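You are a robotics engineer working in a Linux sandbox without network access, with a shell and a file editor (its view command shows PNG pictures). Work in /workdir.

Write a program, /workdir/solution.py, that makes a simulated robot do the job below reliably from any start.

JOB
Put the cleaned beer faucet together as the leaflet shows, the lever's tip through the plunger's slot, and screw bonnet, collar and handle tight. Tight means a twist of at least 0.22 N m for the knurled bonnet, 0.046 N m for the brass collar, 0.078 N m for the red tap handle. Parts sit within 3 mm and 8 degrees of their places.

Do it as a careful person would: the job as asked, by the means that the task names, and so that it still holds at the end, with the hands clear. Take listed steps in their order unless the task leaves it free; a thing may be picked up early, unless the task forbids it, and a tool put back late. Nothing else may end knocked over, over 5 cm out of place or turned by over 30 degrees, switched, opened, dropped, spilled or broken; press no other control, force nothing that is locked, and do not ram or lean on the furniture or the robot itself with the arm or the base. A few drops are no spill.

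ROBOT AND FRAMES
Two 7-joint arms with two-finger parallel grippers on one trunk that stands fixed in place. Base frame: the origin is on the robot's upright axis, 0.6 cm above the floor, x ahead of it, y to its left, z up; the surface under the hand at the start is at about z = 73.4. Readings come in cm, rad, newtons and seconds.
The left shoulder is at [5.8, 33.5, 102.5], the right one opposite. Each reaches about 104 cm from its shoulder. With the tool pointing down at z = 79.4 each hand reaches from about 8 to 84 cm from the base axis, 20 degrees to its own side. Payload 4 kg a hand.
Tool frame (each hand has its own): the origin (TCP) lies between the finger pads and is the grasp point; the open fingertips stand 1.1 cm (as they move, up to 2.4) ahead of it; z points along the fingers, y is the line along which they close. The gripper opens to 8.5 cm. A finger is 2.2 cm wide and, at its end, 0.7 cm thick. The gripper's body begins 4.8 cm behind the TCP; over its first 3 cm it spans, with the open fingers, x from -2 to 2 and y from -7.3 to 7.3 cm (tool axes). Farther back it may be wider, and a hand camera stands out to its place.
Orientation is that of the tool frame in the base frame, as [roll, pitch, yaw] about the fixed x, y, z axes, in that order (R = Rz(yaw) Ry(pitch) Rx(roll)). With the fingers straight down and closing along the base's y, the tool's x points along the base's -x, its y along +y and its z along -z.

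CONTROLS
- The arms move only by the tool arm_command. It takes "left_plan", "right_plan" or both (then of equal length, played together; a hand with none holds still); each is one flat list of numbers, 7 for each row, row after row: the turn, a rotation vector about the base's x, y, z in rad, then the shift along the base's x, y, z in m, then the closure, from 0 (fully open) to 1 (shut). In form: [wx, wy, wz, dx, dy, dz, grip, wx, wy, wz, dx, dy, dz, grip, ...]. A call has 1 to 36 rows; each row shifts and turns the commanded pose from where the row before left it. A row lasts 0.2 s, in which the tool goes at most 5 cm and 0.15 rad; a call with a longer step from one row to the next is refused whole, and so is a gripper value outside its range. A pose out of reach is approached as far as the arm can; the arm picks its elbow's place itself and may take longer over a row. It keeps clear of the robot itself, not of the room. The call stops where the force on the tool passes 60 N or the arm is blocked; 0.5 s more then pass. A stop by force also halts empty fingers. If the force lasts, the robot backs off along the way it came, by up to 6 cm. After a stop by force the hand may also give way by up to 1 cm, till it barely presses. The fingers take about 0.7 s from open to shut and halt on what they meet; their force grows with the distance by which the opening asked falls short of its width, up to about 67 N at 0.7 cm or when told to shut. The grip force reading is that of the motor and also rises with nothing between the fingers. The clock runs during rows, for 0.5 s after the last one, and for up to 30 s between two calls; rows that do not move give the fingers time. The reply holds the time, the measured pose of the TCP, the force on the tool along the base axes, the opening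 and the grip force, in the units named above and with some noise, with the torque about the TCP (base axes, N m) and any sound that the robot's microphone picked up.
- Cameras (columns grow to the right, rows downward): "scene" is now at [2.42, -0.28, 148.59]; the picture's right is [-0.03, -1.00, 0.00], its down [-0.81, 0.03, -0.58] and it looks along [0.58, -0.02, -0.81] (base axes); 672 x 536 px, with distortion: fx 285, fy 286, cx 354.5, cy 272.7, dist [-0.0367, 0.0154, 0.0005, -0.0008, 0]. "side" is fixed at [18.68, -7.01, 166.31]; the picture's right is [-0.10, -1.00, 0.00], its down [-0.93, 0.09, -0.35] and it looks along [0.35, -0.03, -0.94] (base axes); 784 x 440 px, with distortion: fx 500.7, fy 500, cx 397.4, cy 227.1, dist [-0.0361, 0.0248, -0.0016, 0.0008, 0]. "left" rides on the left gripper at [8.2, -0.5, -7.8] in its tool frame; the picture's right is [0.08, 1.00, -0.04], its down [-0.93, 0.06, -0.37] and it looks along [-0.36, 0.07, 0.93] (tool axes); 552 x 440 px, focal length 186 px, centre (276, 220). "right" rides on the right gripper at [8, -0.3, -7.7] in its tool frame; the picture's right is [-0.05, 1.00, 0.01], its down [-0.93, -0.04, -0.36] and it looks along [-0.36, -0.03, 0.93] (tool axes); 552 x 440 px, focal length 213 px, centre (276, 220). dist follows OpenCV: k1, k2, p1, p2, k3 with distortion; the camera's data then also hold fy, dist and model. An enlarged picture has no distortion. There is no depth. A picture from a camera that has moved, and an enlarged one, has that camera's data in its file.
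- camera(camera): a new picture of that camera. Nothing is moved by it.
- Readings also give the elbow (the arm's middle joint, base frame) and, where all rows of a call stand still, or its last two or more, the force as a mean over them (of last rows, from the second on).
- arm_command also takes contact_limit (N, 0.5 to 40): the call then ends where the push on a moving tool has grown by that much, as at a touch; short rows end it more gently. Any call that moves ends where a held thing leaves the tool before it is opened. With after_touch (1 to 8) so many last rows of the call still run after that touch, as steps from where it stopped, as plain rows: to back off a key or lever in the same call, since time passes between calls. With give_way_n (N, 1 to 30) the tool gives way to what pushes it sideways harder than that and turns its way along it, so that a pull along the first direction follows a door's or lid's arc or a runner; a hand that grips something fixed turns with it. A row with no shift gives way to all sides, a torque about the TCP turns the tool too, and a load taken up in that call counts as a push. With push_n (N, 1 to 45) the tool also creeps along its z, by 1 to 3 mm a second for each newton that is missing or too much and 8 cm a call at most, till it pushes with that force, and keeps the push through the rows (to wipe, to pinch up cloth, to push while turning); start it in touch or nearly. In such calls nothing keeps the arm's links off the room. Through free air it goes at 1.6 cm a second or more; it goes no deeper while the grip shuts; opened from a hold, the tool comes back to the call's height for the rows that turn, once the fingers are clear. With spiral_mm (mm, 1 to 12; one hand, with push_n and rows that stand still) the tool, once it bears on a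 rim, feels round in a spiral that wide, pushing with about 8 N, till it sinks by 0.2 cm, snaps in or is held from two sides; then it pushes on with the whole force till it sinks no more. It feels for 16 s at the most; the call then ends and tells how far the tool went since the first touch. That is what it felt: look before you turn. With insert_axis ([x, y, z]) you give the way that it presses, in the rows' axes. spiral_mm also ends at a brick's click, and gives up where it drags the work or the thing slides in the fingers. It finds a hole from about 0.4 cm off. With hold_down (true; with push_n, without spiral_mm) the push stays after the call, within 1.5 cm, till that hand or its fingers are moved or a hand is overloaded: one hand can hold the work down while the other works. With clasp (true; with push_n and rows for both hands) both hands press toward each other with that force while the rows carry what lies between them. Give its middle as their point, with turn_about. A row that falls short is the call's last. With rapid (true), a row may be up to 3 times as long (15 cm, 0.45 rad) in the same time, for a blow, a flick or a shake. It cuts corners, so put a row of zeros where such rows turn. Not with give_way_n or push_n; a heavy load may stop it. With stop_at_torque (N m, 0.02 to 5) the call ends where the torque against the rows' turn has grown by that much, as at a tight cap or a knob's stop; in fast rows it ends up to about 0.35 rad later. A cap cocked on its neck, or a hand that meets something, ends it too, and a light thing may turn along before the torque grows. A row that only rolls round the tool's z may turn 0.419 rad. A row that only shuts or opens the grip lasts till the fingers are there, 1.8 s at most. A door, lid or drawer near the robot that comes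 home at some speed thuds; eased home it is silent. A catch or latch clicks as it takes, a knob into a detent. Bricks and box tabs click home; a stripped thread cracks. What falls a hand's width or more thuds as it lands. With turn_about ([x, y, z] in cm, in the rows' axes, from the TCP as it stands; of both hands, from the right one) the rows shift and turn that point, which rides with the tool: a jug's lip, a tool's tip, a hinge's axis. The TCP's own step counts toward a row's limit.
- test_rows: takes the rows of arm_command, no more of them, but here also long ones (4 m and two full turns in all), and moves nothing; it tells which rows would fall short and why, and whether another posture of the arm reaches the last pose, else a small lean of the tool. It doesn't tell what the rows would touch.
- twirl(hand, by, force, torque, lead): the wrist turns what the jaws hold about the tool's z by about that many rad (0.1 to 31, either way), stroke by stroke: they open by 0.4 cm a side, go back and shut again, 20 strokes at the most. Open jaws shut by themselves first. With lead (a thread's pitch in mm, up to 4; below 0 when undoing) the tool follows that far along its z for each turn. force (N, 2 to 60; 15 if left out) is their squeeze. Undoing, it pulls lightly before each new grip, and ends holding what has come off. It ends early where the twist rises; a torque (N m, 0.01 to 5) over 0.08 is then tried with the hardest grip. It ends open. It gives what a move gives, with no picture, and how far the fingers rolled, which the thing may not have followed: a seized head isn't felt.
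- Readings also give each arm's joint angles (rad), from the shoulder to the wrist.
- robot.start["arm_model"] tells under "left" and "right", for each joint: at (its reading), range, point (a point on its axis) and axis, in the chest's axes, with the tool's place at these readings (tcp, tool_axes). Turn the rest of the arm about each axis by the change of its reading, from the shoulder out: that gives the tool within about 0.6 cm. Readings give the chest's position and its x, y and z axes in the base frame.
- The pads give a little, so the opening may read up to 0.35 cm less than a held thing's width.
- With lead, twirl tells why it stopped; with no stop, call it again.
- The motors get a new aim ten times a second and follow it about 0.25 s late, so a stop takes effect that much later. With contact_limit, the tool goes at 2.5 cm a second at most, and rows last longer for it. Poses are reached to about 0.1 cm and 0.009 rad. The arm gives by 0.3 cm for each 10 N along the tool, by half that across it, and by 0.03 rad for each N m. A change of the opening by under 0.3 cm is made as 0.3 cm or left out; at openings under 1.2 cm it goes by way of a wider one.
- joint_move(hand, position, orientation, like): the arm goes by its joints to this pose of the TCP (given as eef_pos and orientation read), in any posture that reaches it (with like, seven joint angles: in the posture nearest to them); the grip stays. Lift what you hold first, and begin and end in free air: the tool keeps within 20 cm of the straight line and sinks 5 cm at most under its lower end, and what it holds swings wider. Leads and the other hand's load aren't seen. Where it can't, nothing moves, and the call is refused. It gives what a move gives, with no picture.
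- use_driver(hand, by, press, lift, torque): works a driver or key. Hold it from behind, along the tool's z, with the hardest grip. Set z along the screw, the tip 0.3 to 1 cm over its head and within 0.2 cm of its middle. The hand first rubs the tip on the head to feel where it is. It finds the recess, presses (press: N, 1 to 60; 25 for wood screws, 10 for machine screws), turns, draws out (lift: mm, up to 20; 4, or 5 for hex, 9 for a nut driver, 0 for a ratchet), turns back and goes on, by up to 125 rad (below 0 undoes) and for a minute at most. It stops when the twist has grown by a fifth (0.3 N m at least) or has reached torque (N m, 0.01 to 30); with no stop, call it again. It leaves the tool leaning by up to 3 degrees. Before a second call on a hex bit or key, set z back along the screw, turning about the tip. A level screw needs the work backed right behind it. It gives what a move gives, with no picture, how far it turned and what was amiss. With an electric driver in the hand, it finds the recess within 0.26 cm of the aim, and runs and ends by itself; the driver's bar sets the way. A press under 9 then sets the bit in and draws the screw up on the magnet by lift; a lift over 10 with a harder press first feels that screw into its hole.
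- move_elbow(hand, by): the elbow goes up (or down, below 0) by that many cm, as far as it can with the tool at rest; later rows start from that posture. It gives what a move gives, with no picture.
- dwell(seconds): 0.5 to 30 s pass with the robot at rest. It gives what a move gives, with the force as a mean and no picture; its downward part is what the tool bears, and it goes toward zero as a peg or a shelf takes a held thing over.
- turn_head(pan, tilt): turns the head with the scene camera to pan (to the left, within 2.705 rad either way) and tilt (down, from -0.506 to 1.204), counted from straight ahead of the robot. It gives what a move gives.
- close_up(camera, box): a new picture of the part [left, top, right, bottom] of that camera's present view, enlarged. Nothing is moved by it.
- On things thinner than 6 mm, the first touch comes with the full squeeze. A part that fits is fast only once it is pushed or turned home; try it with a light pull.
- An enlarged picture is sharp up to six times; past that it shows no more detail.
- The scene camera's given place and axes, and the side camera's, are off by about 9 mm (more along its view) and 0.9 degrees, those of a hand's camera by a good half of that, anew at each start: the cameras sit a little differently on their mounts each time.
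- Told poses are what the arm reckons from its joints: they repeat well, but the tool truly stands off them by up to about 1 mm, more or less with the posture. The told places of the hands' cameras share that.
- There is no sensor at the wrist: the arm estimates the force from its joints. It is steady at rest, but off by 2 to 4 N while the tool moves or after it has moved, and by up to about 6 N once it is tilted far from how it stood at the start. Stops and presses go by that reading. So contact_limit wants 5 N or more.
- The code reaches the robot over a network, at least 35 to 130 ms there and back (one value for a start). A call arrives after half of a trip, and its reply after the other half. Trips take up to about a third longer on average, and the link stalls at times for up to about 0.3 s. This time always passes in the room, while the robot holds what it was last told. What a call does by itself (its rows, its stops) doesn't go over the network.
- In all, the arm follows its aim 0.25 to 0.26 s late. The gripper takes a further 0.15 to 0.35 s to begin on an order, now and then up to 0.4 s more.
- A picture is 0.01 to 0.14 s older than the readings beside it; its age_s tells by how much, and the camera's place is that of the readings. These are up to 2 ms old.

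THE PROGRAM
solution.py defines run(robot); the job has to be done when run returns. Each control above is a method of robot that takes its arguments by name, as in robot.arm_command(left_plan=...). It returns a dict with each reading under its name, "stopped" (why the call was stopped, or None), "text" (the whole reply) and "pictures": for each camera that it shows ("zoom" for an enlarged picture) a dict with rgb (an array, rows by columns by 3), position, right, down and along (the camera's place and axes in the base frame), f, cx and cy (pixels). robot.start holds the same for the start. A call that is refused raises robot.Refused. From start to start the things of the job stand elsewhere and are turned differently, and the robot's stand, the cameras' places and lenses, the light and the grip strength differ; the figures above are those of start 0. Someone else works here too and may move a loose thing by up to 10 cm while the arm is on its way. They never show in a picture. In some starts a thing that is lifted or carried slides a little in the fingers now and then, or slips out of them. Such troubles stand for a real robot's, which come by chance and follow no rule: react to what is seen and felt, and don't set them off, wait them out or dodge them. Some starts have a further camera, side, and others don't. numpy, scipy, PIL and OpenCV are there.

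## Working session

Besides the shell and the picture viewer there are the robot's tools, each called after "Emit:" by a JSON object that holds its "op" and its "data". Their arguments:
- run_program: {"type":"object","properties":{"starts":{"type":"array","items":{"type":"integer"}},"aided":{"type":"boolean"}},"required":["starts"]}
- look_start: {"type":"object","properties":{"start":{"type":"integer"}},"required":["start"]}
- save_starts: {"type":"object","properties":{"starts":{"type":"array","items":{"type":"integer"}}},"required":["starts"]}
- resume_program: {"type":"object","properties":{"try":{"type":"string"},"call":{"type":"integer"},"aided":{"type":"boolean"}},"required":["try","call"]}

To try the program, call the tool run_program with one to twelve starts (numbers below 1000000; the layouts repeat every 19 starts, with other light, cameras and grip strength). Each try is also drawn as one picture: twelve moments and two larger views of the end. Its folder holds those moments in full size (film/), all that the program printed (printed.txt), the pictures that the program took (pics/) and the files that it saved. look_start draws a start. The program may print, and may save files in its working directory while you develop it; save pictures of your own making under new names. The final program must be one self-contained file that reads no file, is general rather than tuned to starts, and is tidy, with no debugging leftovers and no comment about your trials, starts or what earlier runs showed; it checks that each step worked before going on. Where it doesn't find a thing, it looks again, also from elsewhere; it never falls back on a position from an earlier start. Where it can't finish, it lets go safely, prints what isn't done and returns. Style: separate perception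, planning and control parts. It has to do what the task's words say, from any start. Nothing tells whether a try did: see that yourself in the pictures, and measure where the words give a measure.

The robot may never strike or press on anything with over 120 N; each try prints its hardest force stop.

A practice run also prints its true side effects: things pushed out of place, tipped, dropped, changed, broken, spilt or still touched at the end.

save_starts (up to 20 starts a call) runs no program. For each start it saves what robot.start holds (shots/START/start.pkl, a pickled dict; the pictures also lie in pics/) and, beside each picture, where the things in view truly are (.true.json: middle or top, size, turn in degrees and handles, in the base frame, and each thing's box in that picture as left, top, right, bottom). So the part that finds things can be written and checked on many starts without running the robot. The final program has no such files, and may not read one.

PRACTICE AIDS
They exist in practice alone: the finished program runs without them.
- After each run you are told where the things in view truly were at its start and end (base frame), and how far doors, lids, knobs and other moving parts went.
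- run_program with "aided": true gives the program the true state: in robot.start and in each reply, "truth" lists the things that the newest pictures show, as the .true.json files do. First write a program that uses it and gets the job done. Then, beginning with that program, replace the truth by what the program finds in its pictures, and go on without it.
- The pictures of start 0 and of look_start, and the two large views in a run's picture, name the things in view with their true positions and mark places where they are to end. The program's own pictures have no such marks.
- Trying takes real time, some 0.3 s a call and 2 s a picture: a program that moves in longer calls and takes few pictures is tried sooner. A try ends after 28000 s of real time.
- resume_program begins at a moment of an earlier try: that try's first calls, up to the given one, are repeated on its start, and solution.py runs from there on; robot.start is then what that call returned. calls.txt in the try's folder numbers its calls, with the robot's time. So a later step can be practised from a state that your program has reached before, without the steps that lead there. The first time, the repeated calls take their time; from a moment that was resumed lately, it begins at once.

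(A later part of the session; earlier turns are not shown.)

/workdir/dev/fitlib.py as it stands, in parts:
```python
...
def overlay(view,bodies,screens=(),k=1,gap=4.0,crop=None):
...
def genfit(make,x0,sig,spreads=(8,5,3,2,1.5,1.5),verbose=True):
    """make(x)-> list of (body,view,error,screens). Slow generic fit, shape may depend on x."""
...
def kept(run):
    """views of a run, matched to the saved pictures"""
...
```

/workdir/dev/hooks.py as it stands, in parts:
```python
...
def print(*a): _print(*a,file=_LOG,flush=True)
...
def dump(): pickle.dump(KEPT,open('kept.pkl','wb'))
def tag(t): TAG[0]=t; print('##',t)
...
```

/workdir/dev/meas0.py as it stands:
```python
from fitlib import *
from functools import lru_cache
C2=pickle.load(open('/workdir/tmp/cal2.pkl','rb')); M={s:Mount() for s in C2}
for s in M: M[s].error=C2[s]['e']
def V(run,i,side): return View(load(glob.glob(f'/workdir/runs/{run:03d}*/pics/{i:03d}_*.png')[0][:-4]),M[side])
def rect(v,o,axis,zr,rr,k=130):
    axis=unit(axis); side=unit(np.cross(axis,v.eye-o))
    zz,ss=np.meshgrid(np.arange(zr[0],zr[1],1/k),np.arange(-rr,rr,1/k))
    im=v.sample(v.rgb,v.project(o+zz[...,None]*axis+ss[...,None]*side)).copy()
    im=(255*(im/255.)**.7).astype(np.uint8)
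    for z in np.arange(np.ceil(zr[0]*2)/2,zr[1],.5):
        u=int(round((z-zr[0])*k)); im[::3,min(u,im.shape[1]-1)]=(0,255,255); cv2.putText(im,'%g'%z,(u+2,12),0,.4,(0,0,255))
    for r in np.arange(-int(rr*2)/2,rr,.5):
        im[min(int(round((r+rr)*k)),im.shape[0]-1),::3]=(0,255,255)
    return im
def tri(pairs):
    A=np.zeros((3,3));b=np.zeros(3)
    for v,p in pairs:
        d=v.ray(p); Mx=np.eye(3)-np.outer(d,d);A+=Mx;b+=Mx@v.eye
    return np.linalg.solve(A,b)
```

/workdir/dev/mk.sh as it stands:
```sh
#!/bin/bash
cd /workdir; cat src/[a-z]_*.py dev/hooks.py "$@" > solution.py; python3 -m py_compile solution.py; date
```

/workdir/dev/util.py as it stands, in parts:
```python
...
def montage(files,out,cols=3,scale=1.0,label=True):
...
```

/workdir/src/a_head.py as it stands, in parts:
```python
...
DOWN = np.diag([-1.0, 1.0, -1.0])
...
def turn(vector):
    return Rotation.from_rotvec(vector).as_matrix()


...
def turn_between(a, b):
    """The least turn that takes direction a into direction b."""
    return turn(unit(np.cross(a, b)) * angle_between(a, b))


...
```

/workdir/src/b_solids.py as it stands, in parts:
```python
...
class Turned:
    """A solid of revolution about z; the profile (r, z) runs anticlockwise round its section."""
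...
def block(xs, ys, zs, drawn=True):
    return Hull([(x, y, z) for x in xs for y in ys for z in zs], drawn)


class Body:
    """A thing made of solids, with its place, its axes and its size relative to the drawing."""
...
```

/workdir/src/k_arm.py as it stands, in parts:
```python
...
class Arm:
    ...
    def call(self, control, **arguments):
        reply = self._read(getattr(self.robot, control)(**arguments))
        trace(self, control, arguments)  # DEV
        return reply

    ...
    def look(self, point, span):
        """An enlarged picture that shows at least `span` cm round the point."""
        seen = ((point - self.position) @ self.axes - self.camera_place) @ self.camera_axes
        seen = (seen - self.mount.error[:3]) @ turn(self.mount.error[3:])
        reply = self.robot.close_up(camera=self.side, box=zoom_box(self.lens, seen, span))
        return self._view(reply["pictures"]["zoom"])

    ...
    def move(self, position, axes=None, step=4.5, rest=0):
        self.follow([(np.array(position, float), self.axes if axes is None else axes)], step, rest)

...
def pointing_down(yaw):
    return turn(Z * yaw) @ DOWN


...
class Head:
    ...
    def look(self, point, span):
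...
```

View /workdir/tmp/m.png

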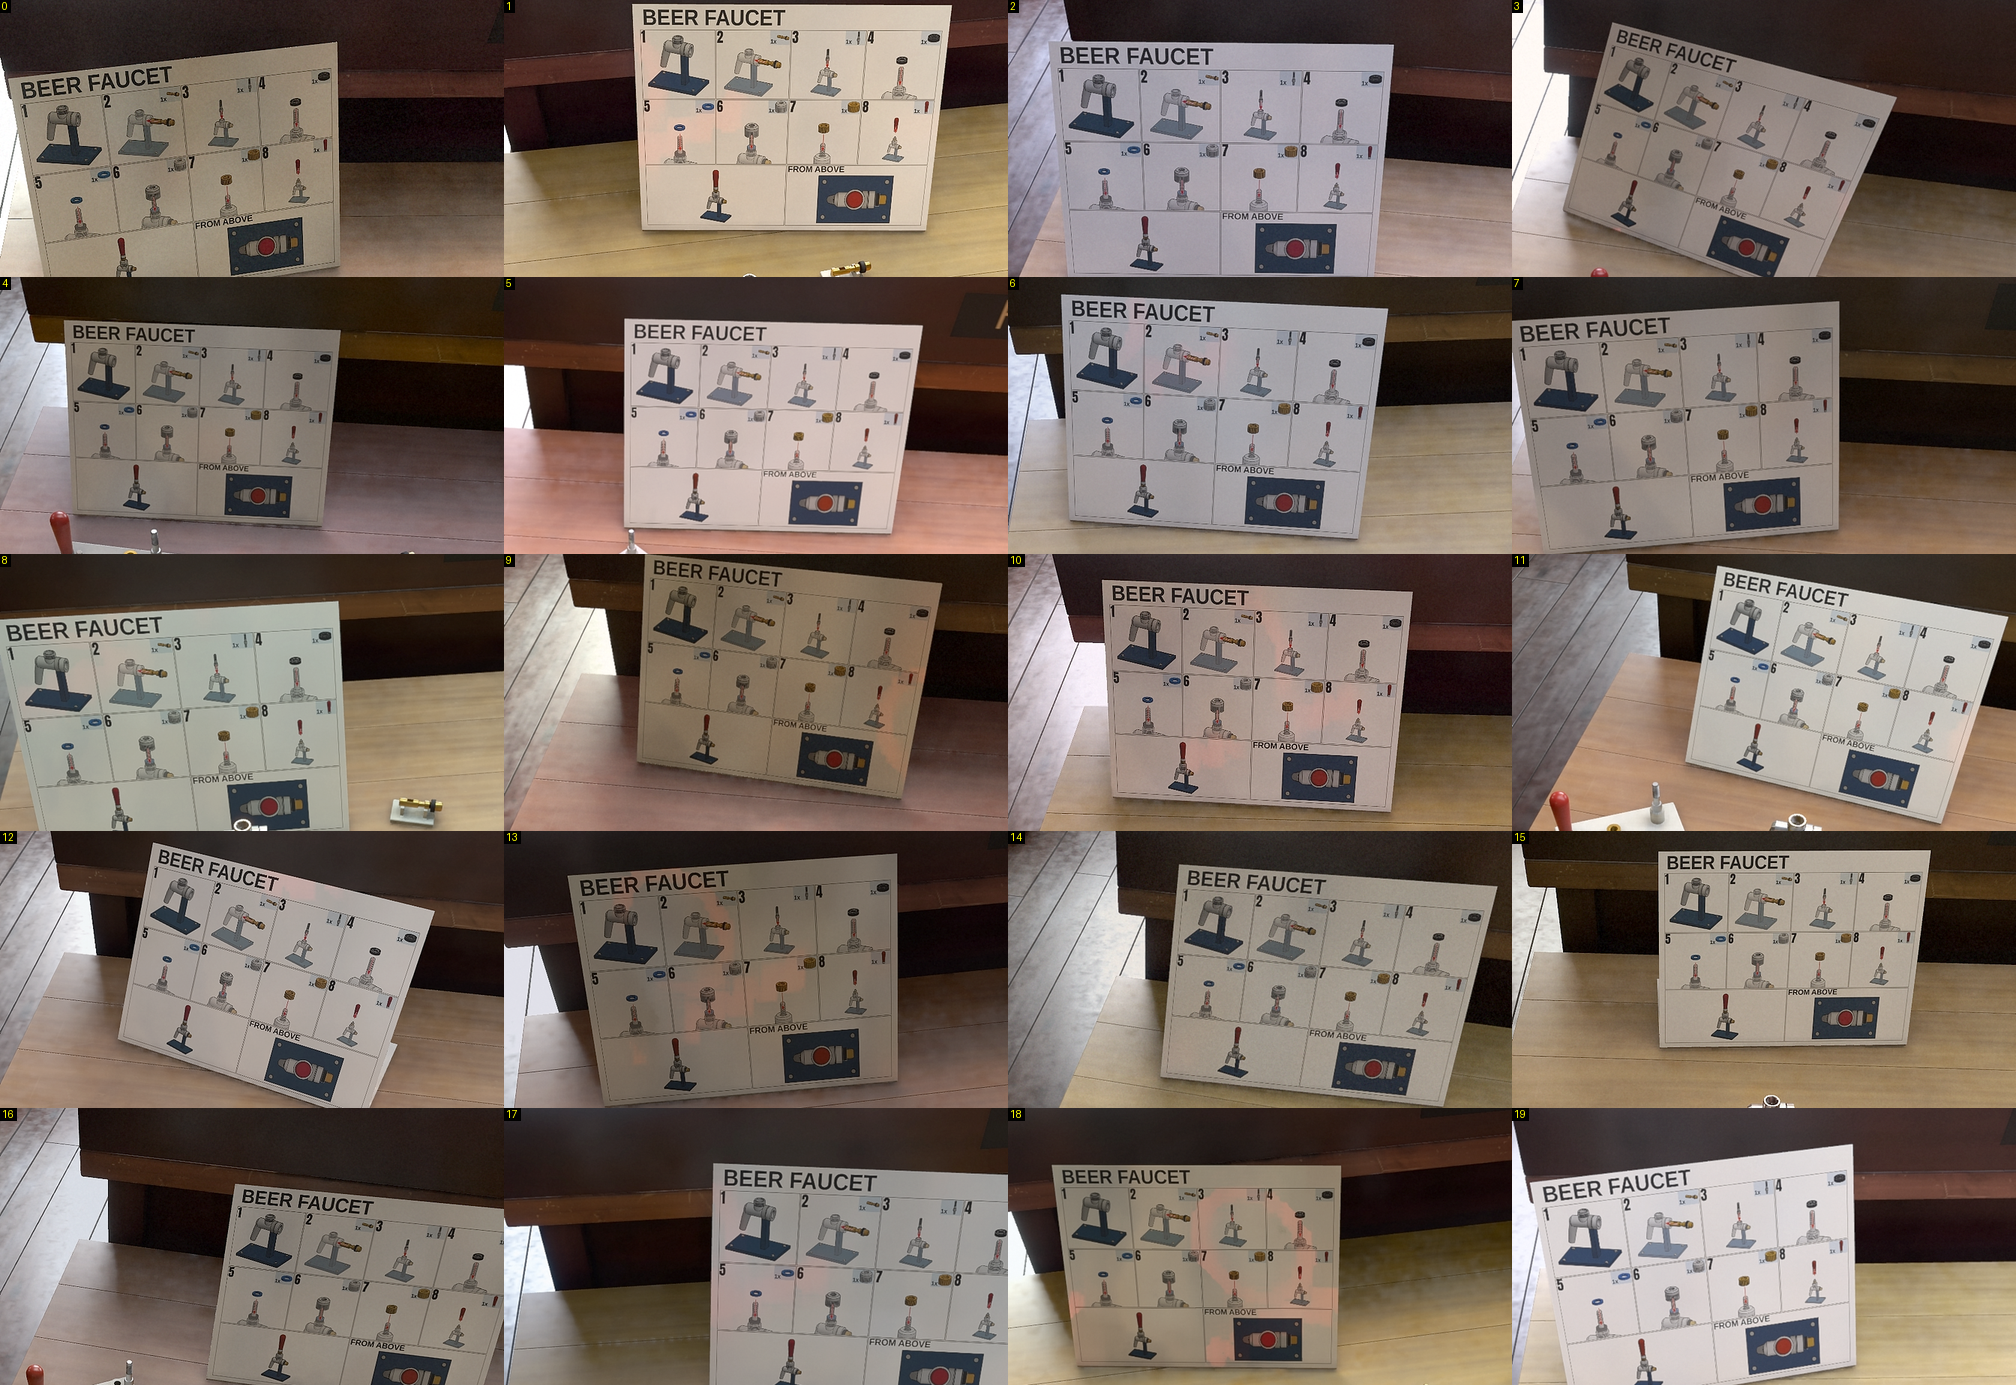

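```bash
cd /workdir; cat > dev/e4.py <<'EOF'
def run(robot):
    L,R=Arm(robot,'left'),Arm(robot,'right')
    L.mount.error=np.r_[-0.193,0.247,0.717,np.radians([-0.452,-0.205,0.384])]; R.mount.error=np.r_[0.114,0.409,-0.796,np.radians([0.715,-0.391,0.348])]
    N=np.array([56.96,-12.9,81.2]); tag('faucet')
    for off,yaw in (((0,0,8),0),((-7,0,6),0),((7,0,7),0),((0,-8,7),-1.57),((0,0,8),-1.57),((0,-3,7),-3.14),((0,-3,7),-4.5),((0,-9,6),-4.5),((0,-9,1),-4.5)):
        R.move(N+off,pointing_down(yaw),rest=3); R.look(N,3.3)
        if off[2]>6: R.look(N-[0,0,6],6)
    R.move(N+[0,-12,10]); P=np.array([59.7,-33.4,75.5]); tag('plunger')
    for off,yaw in (((0,0,8),-3.14),((0,0,7),-1.57),((0,-8,7),-1.57),((-3,0,5),0),((7,0,7),0)):
        R.move(P+off,pointing_down(yaw),rest=3); R.look(P,3.6)
    B=np.array([49.4,11.2,74.7]); L.call('dwell',seconds=.5)
    for off,yaw in (((0,0,15),0),((0,0,15),1.57),((0,0,15),3.1)):
        tag('board'); L.move(B+off,pointing_down(yaw),rest=3); L.look(B,8)
        for n in ('ball lever','red tap handle','knurled bonnet','brass collar'): tag(n); L.look(np.array(TRUTH[n]['centre']),3.3)
    L.move(B+[-12,0,15],DOWN); L.move(B+[-12,0,4],DOWN,rest=3)
    for n in ('ball lever','red tap handle','knurled bonnet','brass collar','black ball washer'): tag(n); L.look(np.array(TRUTH[n]['centre']),4.3)
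    dump()
EOF
dev/mk.sh dev/e4.py
```

```text
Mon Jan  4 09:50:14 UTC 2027
```

Emit:
{"op": "run_program", "data": {"starts": [0], "aided": true}}

```text
start 0: the program ran to its end; ended at 55 s after 61 calls; force stops 0; side effects: none; picture: runs/008_start0/film.png
truly, at the start (base frame, cm): valve plunger middle [59.7, -33.6, 75.8], turned -103.0 degrees; ball lever middle [54.0, 7.2, 77.5], turned -69.0 degrees; black ball washer middle [48.8, 5.1, 75.4], turned -57.0 degrees; blue friction washer middle [46.8, 10.1, 75.3], turned -65.0 degrees; knurled bonnet middle [46.1, 14.1, 75.3], turned -115.0 degrees; brass collar middle [50.4, 13.4, 74.6], turned 43.0 degrees; red tap handle middle [49.7, 18.8, 78.2], turned 97.0 degrees; plunger rest middle [59.9, -32.7, 74.5], turned -103.0 degrees; drying board middle [49.4, 11.2, 74.7], turned -69.0 degrees; faucet leaflet middle [82.7, -1.8, 87.2], turned -78.0 degrees
truly, at the end (base frame, cm): valve plunger middle [59.7, -33.6, 75.8], turned -103.0 degrees; ball lever middle [54.0, 7.2, 77.5], turned -69.0 degrees; black ball washer middle [48.8, 5.1, 75.4], turned -57.0 degrees; blue friction washer middle [46.8, 10.1, 75.3], turned -65.0 degrees; knurled bonnet middle [46.1, 14.1, 75.3], turned -115.0 degrees; brass collar middle [50.4, 13.4, 74.6], turned 43.0 degrees; red tap handle middle [49.7, 18.8, 78.2], turned 97.0 degrees; plunger rest middle [59.9, -32.7, 74.5], turned -103.0 degrees; drying board middle [49.4, 11.2, 74.7], turned -69.0 degrees; white spacer middle [48.6, -56.9, 75.2], turned -56.0 degrees; scrap tray middle [58.8, -63.7, 74.7], turned -56.0 degrees; faucet leaflet middle [82.7, -1.8, 87.2], turned -78.0 degrees; white spacer middle [48.2, -67.5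, 75.2], turned -89.0 degrees; black rod grip middle [64.1, -75.8, 76.9], turned -89.0 degrees
```

```bash
cd /workdir; cat > dev/meas2.py <<'EOF'
from meas0 import *
K=kept('008_start0')
ALONG_X=np.array([[0,0,1],[0,1,0],[-1,0,0.]])
def run(name,shape,P,pose0,posesig,views,show,spreads=(8,5,3,2,1.5,1.5),sigs={},mkaxes=lambda w:turn(w),crop=20,k=1):
    keys=list(P); sh=lru_cache(300)(lambda *v: shape(**dict(zip(keys,v))))
    def make(x):
        b=Body(sh(*x[6:]),x[:3],mkaxes(x[3:6])); return [(b,v,v.mount.error,()) for v in views]
    x,s=genfit(make,np.r_[pose0,list(P.values())],np.r_[posesig,[sigs.get(k,.05) for k in keys]],spreads,verbose=False)
    print(name,x[:6]); print('  ',', '.join(f'{k}={v:.3f}'+('?' if e>.02 else '') for k,v,e in zip(keys,x[6:],s[6:])))
    b=make(x)[0][0]; return [overlay(views[i],[b],crop=crop,k=k) for i in show]
def faucet(R,z0,z1,r0,b0,b1,Rb,c0,c1,c2,Rc,rc,rb,rb2,Rn,H,rn,hn,ri,ri2,hi,pz,px0,px1,py,sx0,sx1,sy,sr,sh,q0,q1,qy):
    S=[Turned([(0,z0),(r0,z0),(R,z1),(R,b0),(Rb,b0),(Rb,b1),(R,b1),(R,c0),(Rc,c1),(Rc,c2-.1),(rc,c2),(rb2,c2),(rb,c2-.15),(rb,-2),(0,-2)],axes=ALONG_X),
       Turned([(ri2,.9),(Rn,.9),(Rn,H-hn),(rn,H),(ri,H),(ri2,H-hi)]),
       block((px0,px1),(-py,py),(pz-.6,pz)),block((q0,q1),(-qy,qy),(pz,-1))]
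    S+=[Turned([(0,0),(sr,0),(sr,sh),(0,sh)],(x,y,pz)) for x in (sx0,sx1) for y in (-sy,sy)]
    return S
def plunger(z0,r0,z1,R,z2,z3,r3,z4,z5,z6,z7,r7,r8,z9,Rs,z10,Rt,z11,r11):
    return [Turned([(0,z0),(r0,z0),(R,z1),(R,z2),(r3,z3),(r3,z4),(R,z5),(R,z6),(r7,z7),(r8,z7),(Rs,z9),(Rs,z10),(Rt,z10),(Rt,z11),(r11,-z0),(0,-z0)])]
if __name__=='__main__':
    F=[v for v in K if v.tag=='faucet']; print(len(F))
    ims=run('faucet',faucet,dict(R=1.1,z0=-3,z1=-2.5,r0=.75,b0=1.17,b1=1.95,Rb=1.35,c0=2.0,c1=2.15,c2=3.1,Rc=1.29,rc=1.2,rb=.65,rb2=.8,Rn=1.08,H=2.2,rn=.97,hn=.12,ri=.8,ri2=.72,hi=.1,pz=-7.3,px0=-5.35,px1=5.35,py=3.35,sx0=-4.5,sx1=4.55,sy=2.5,sr=.33,sh=.25,q0=1.17,q1=1.95,qy=.8),
        [56.96,-12.9,81.29,0,0,np.radians(-89.2)],[.2,.2,.2,1e-5,1e-5,.02],F,[0,1,2,3,5,11,12,13,14],spreads=(12,8,5,3,2,1.5,1.5),sigs=dict(pz=.3,H=.2,qy=.2))
    a=np.radians(-103); A=turn_between(Z,[np.cos(a),np.sin(a),0])
    ims+=run('plunger',plunger,dict(z0=-3.13,r0=.42,z1=-2.95,R=.59,z2=-.38,z3=-.28,r3=.39,z4=.55,z5=.63,z6=1.25,z7=1.47,r7=.4,r8=.83,z9=1.57,Rs=.94,z10=2.1,Rt=.68,z11=2.9,r11=.5),[59.72,-33.62,75.78,0,0,0],[.2]*3+[.02]*3,[v for v in K if v.tag=='plunger'],[1,2,3],mkaxes=lambda w:turn(w)@A)
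    montage(ims,'../tmp/m.png',4,.92)
EOF
cd dev; time python3 meas2.py
```

```text
15
faucet [ 57.123 -12.946  81.133   0.      0.     -1.56 ]
   R=1.103, z0=-2.965, z1=-2.469, r0=0.699, b0=1.113, b1=1.911, Rb=1.342, c0=1.993, c1=2.099, c2=3.094, Rc=1.303, rc=1.170, rb=0.682, rb2=0.803, Rn=1.053, H=2.208, rn=1.024, hn=0.124?, ri=0.827, ri2=0.746, hi=0.075, pz=-7.153, px0=-5.420, px1=5.418, py=3.408, sx0=-4.549, sx1=4.555, sy=2.565, sr=0.308, sh=0.220?, q0=1.011, q1=1.973, qy=0.908
plunger [ 59.734 -33.692  75.809   0.001  -0.      0.001]
   z0=-3.147, r0=0.415?, z1=-2.995, R=0.592, z2=-0.358, z3=-0.311, r3=0.393, z4=0.543, z5=0.625, z6=1.245, z7=1.453, r7=0.407?, r8=0.842, z9=1.557, Rs=0.941, z10=2.169, Rt=0.690, z11=2.921?, r11=0.509?
real	0m7.058s
user	0m8.592s
sys	0m0.124s
```

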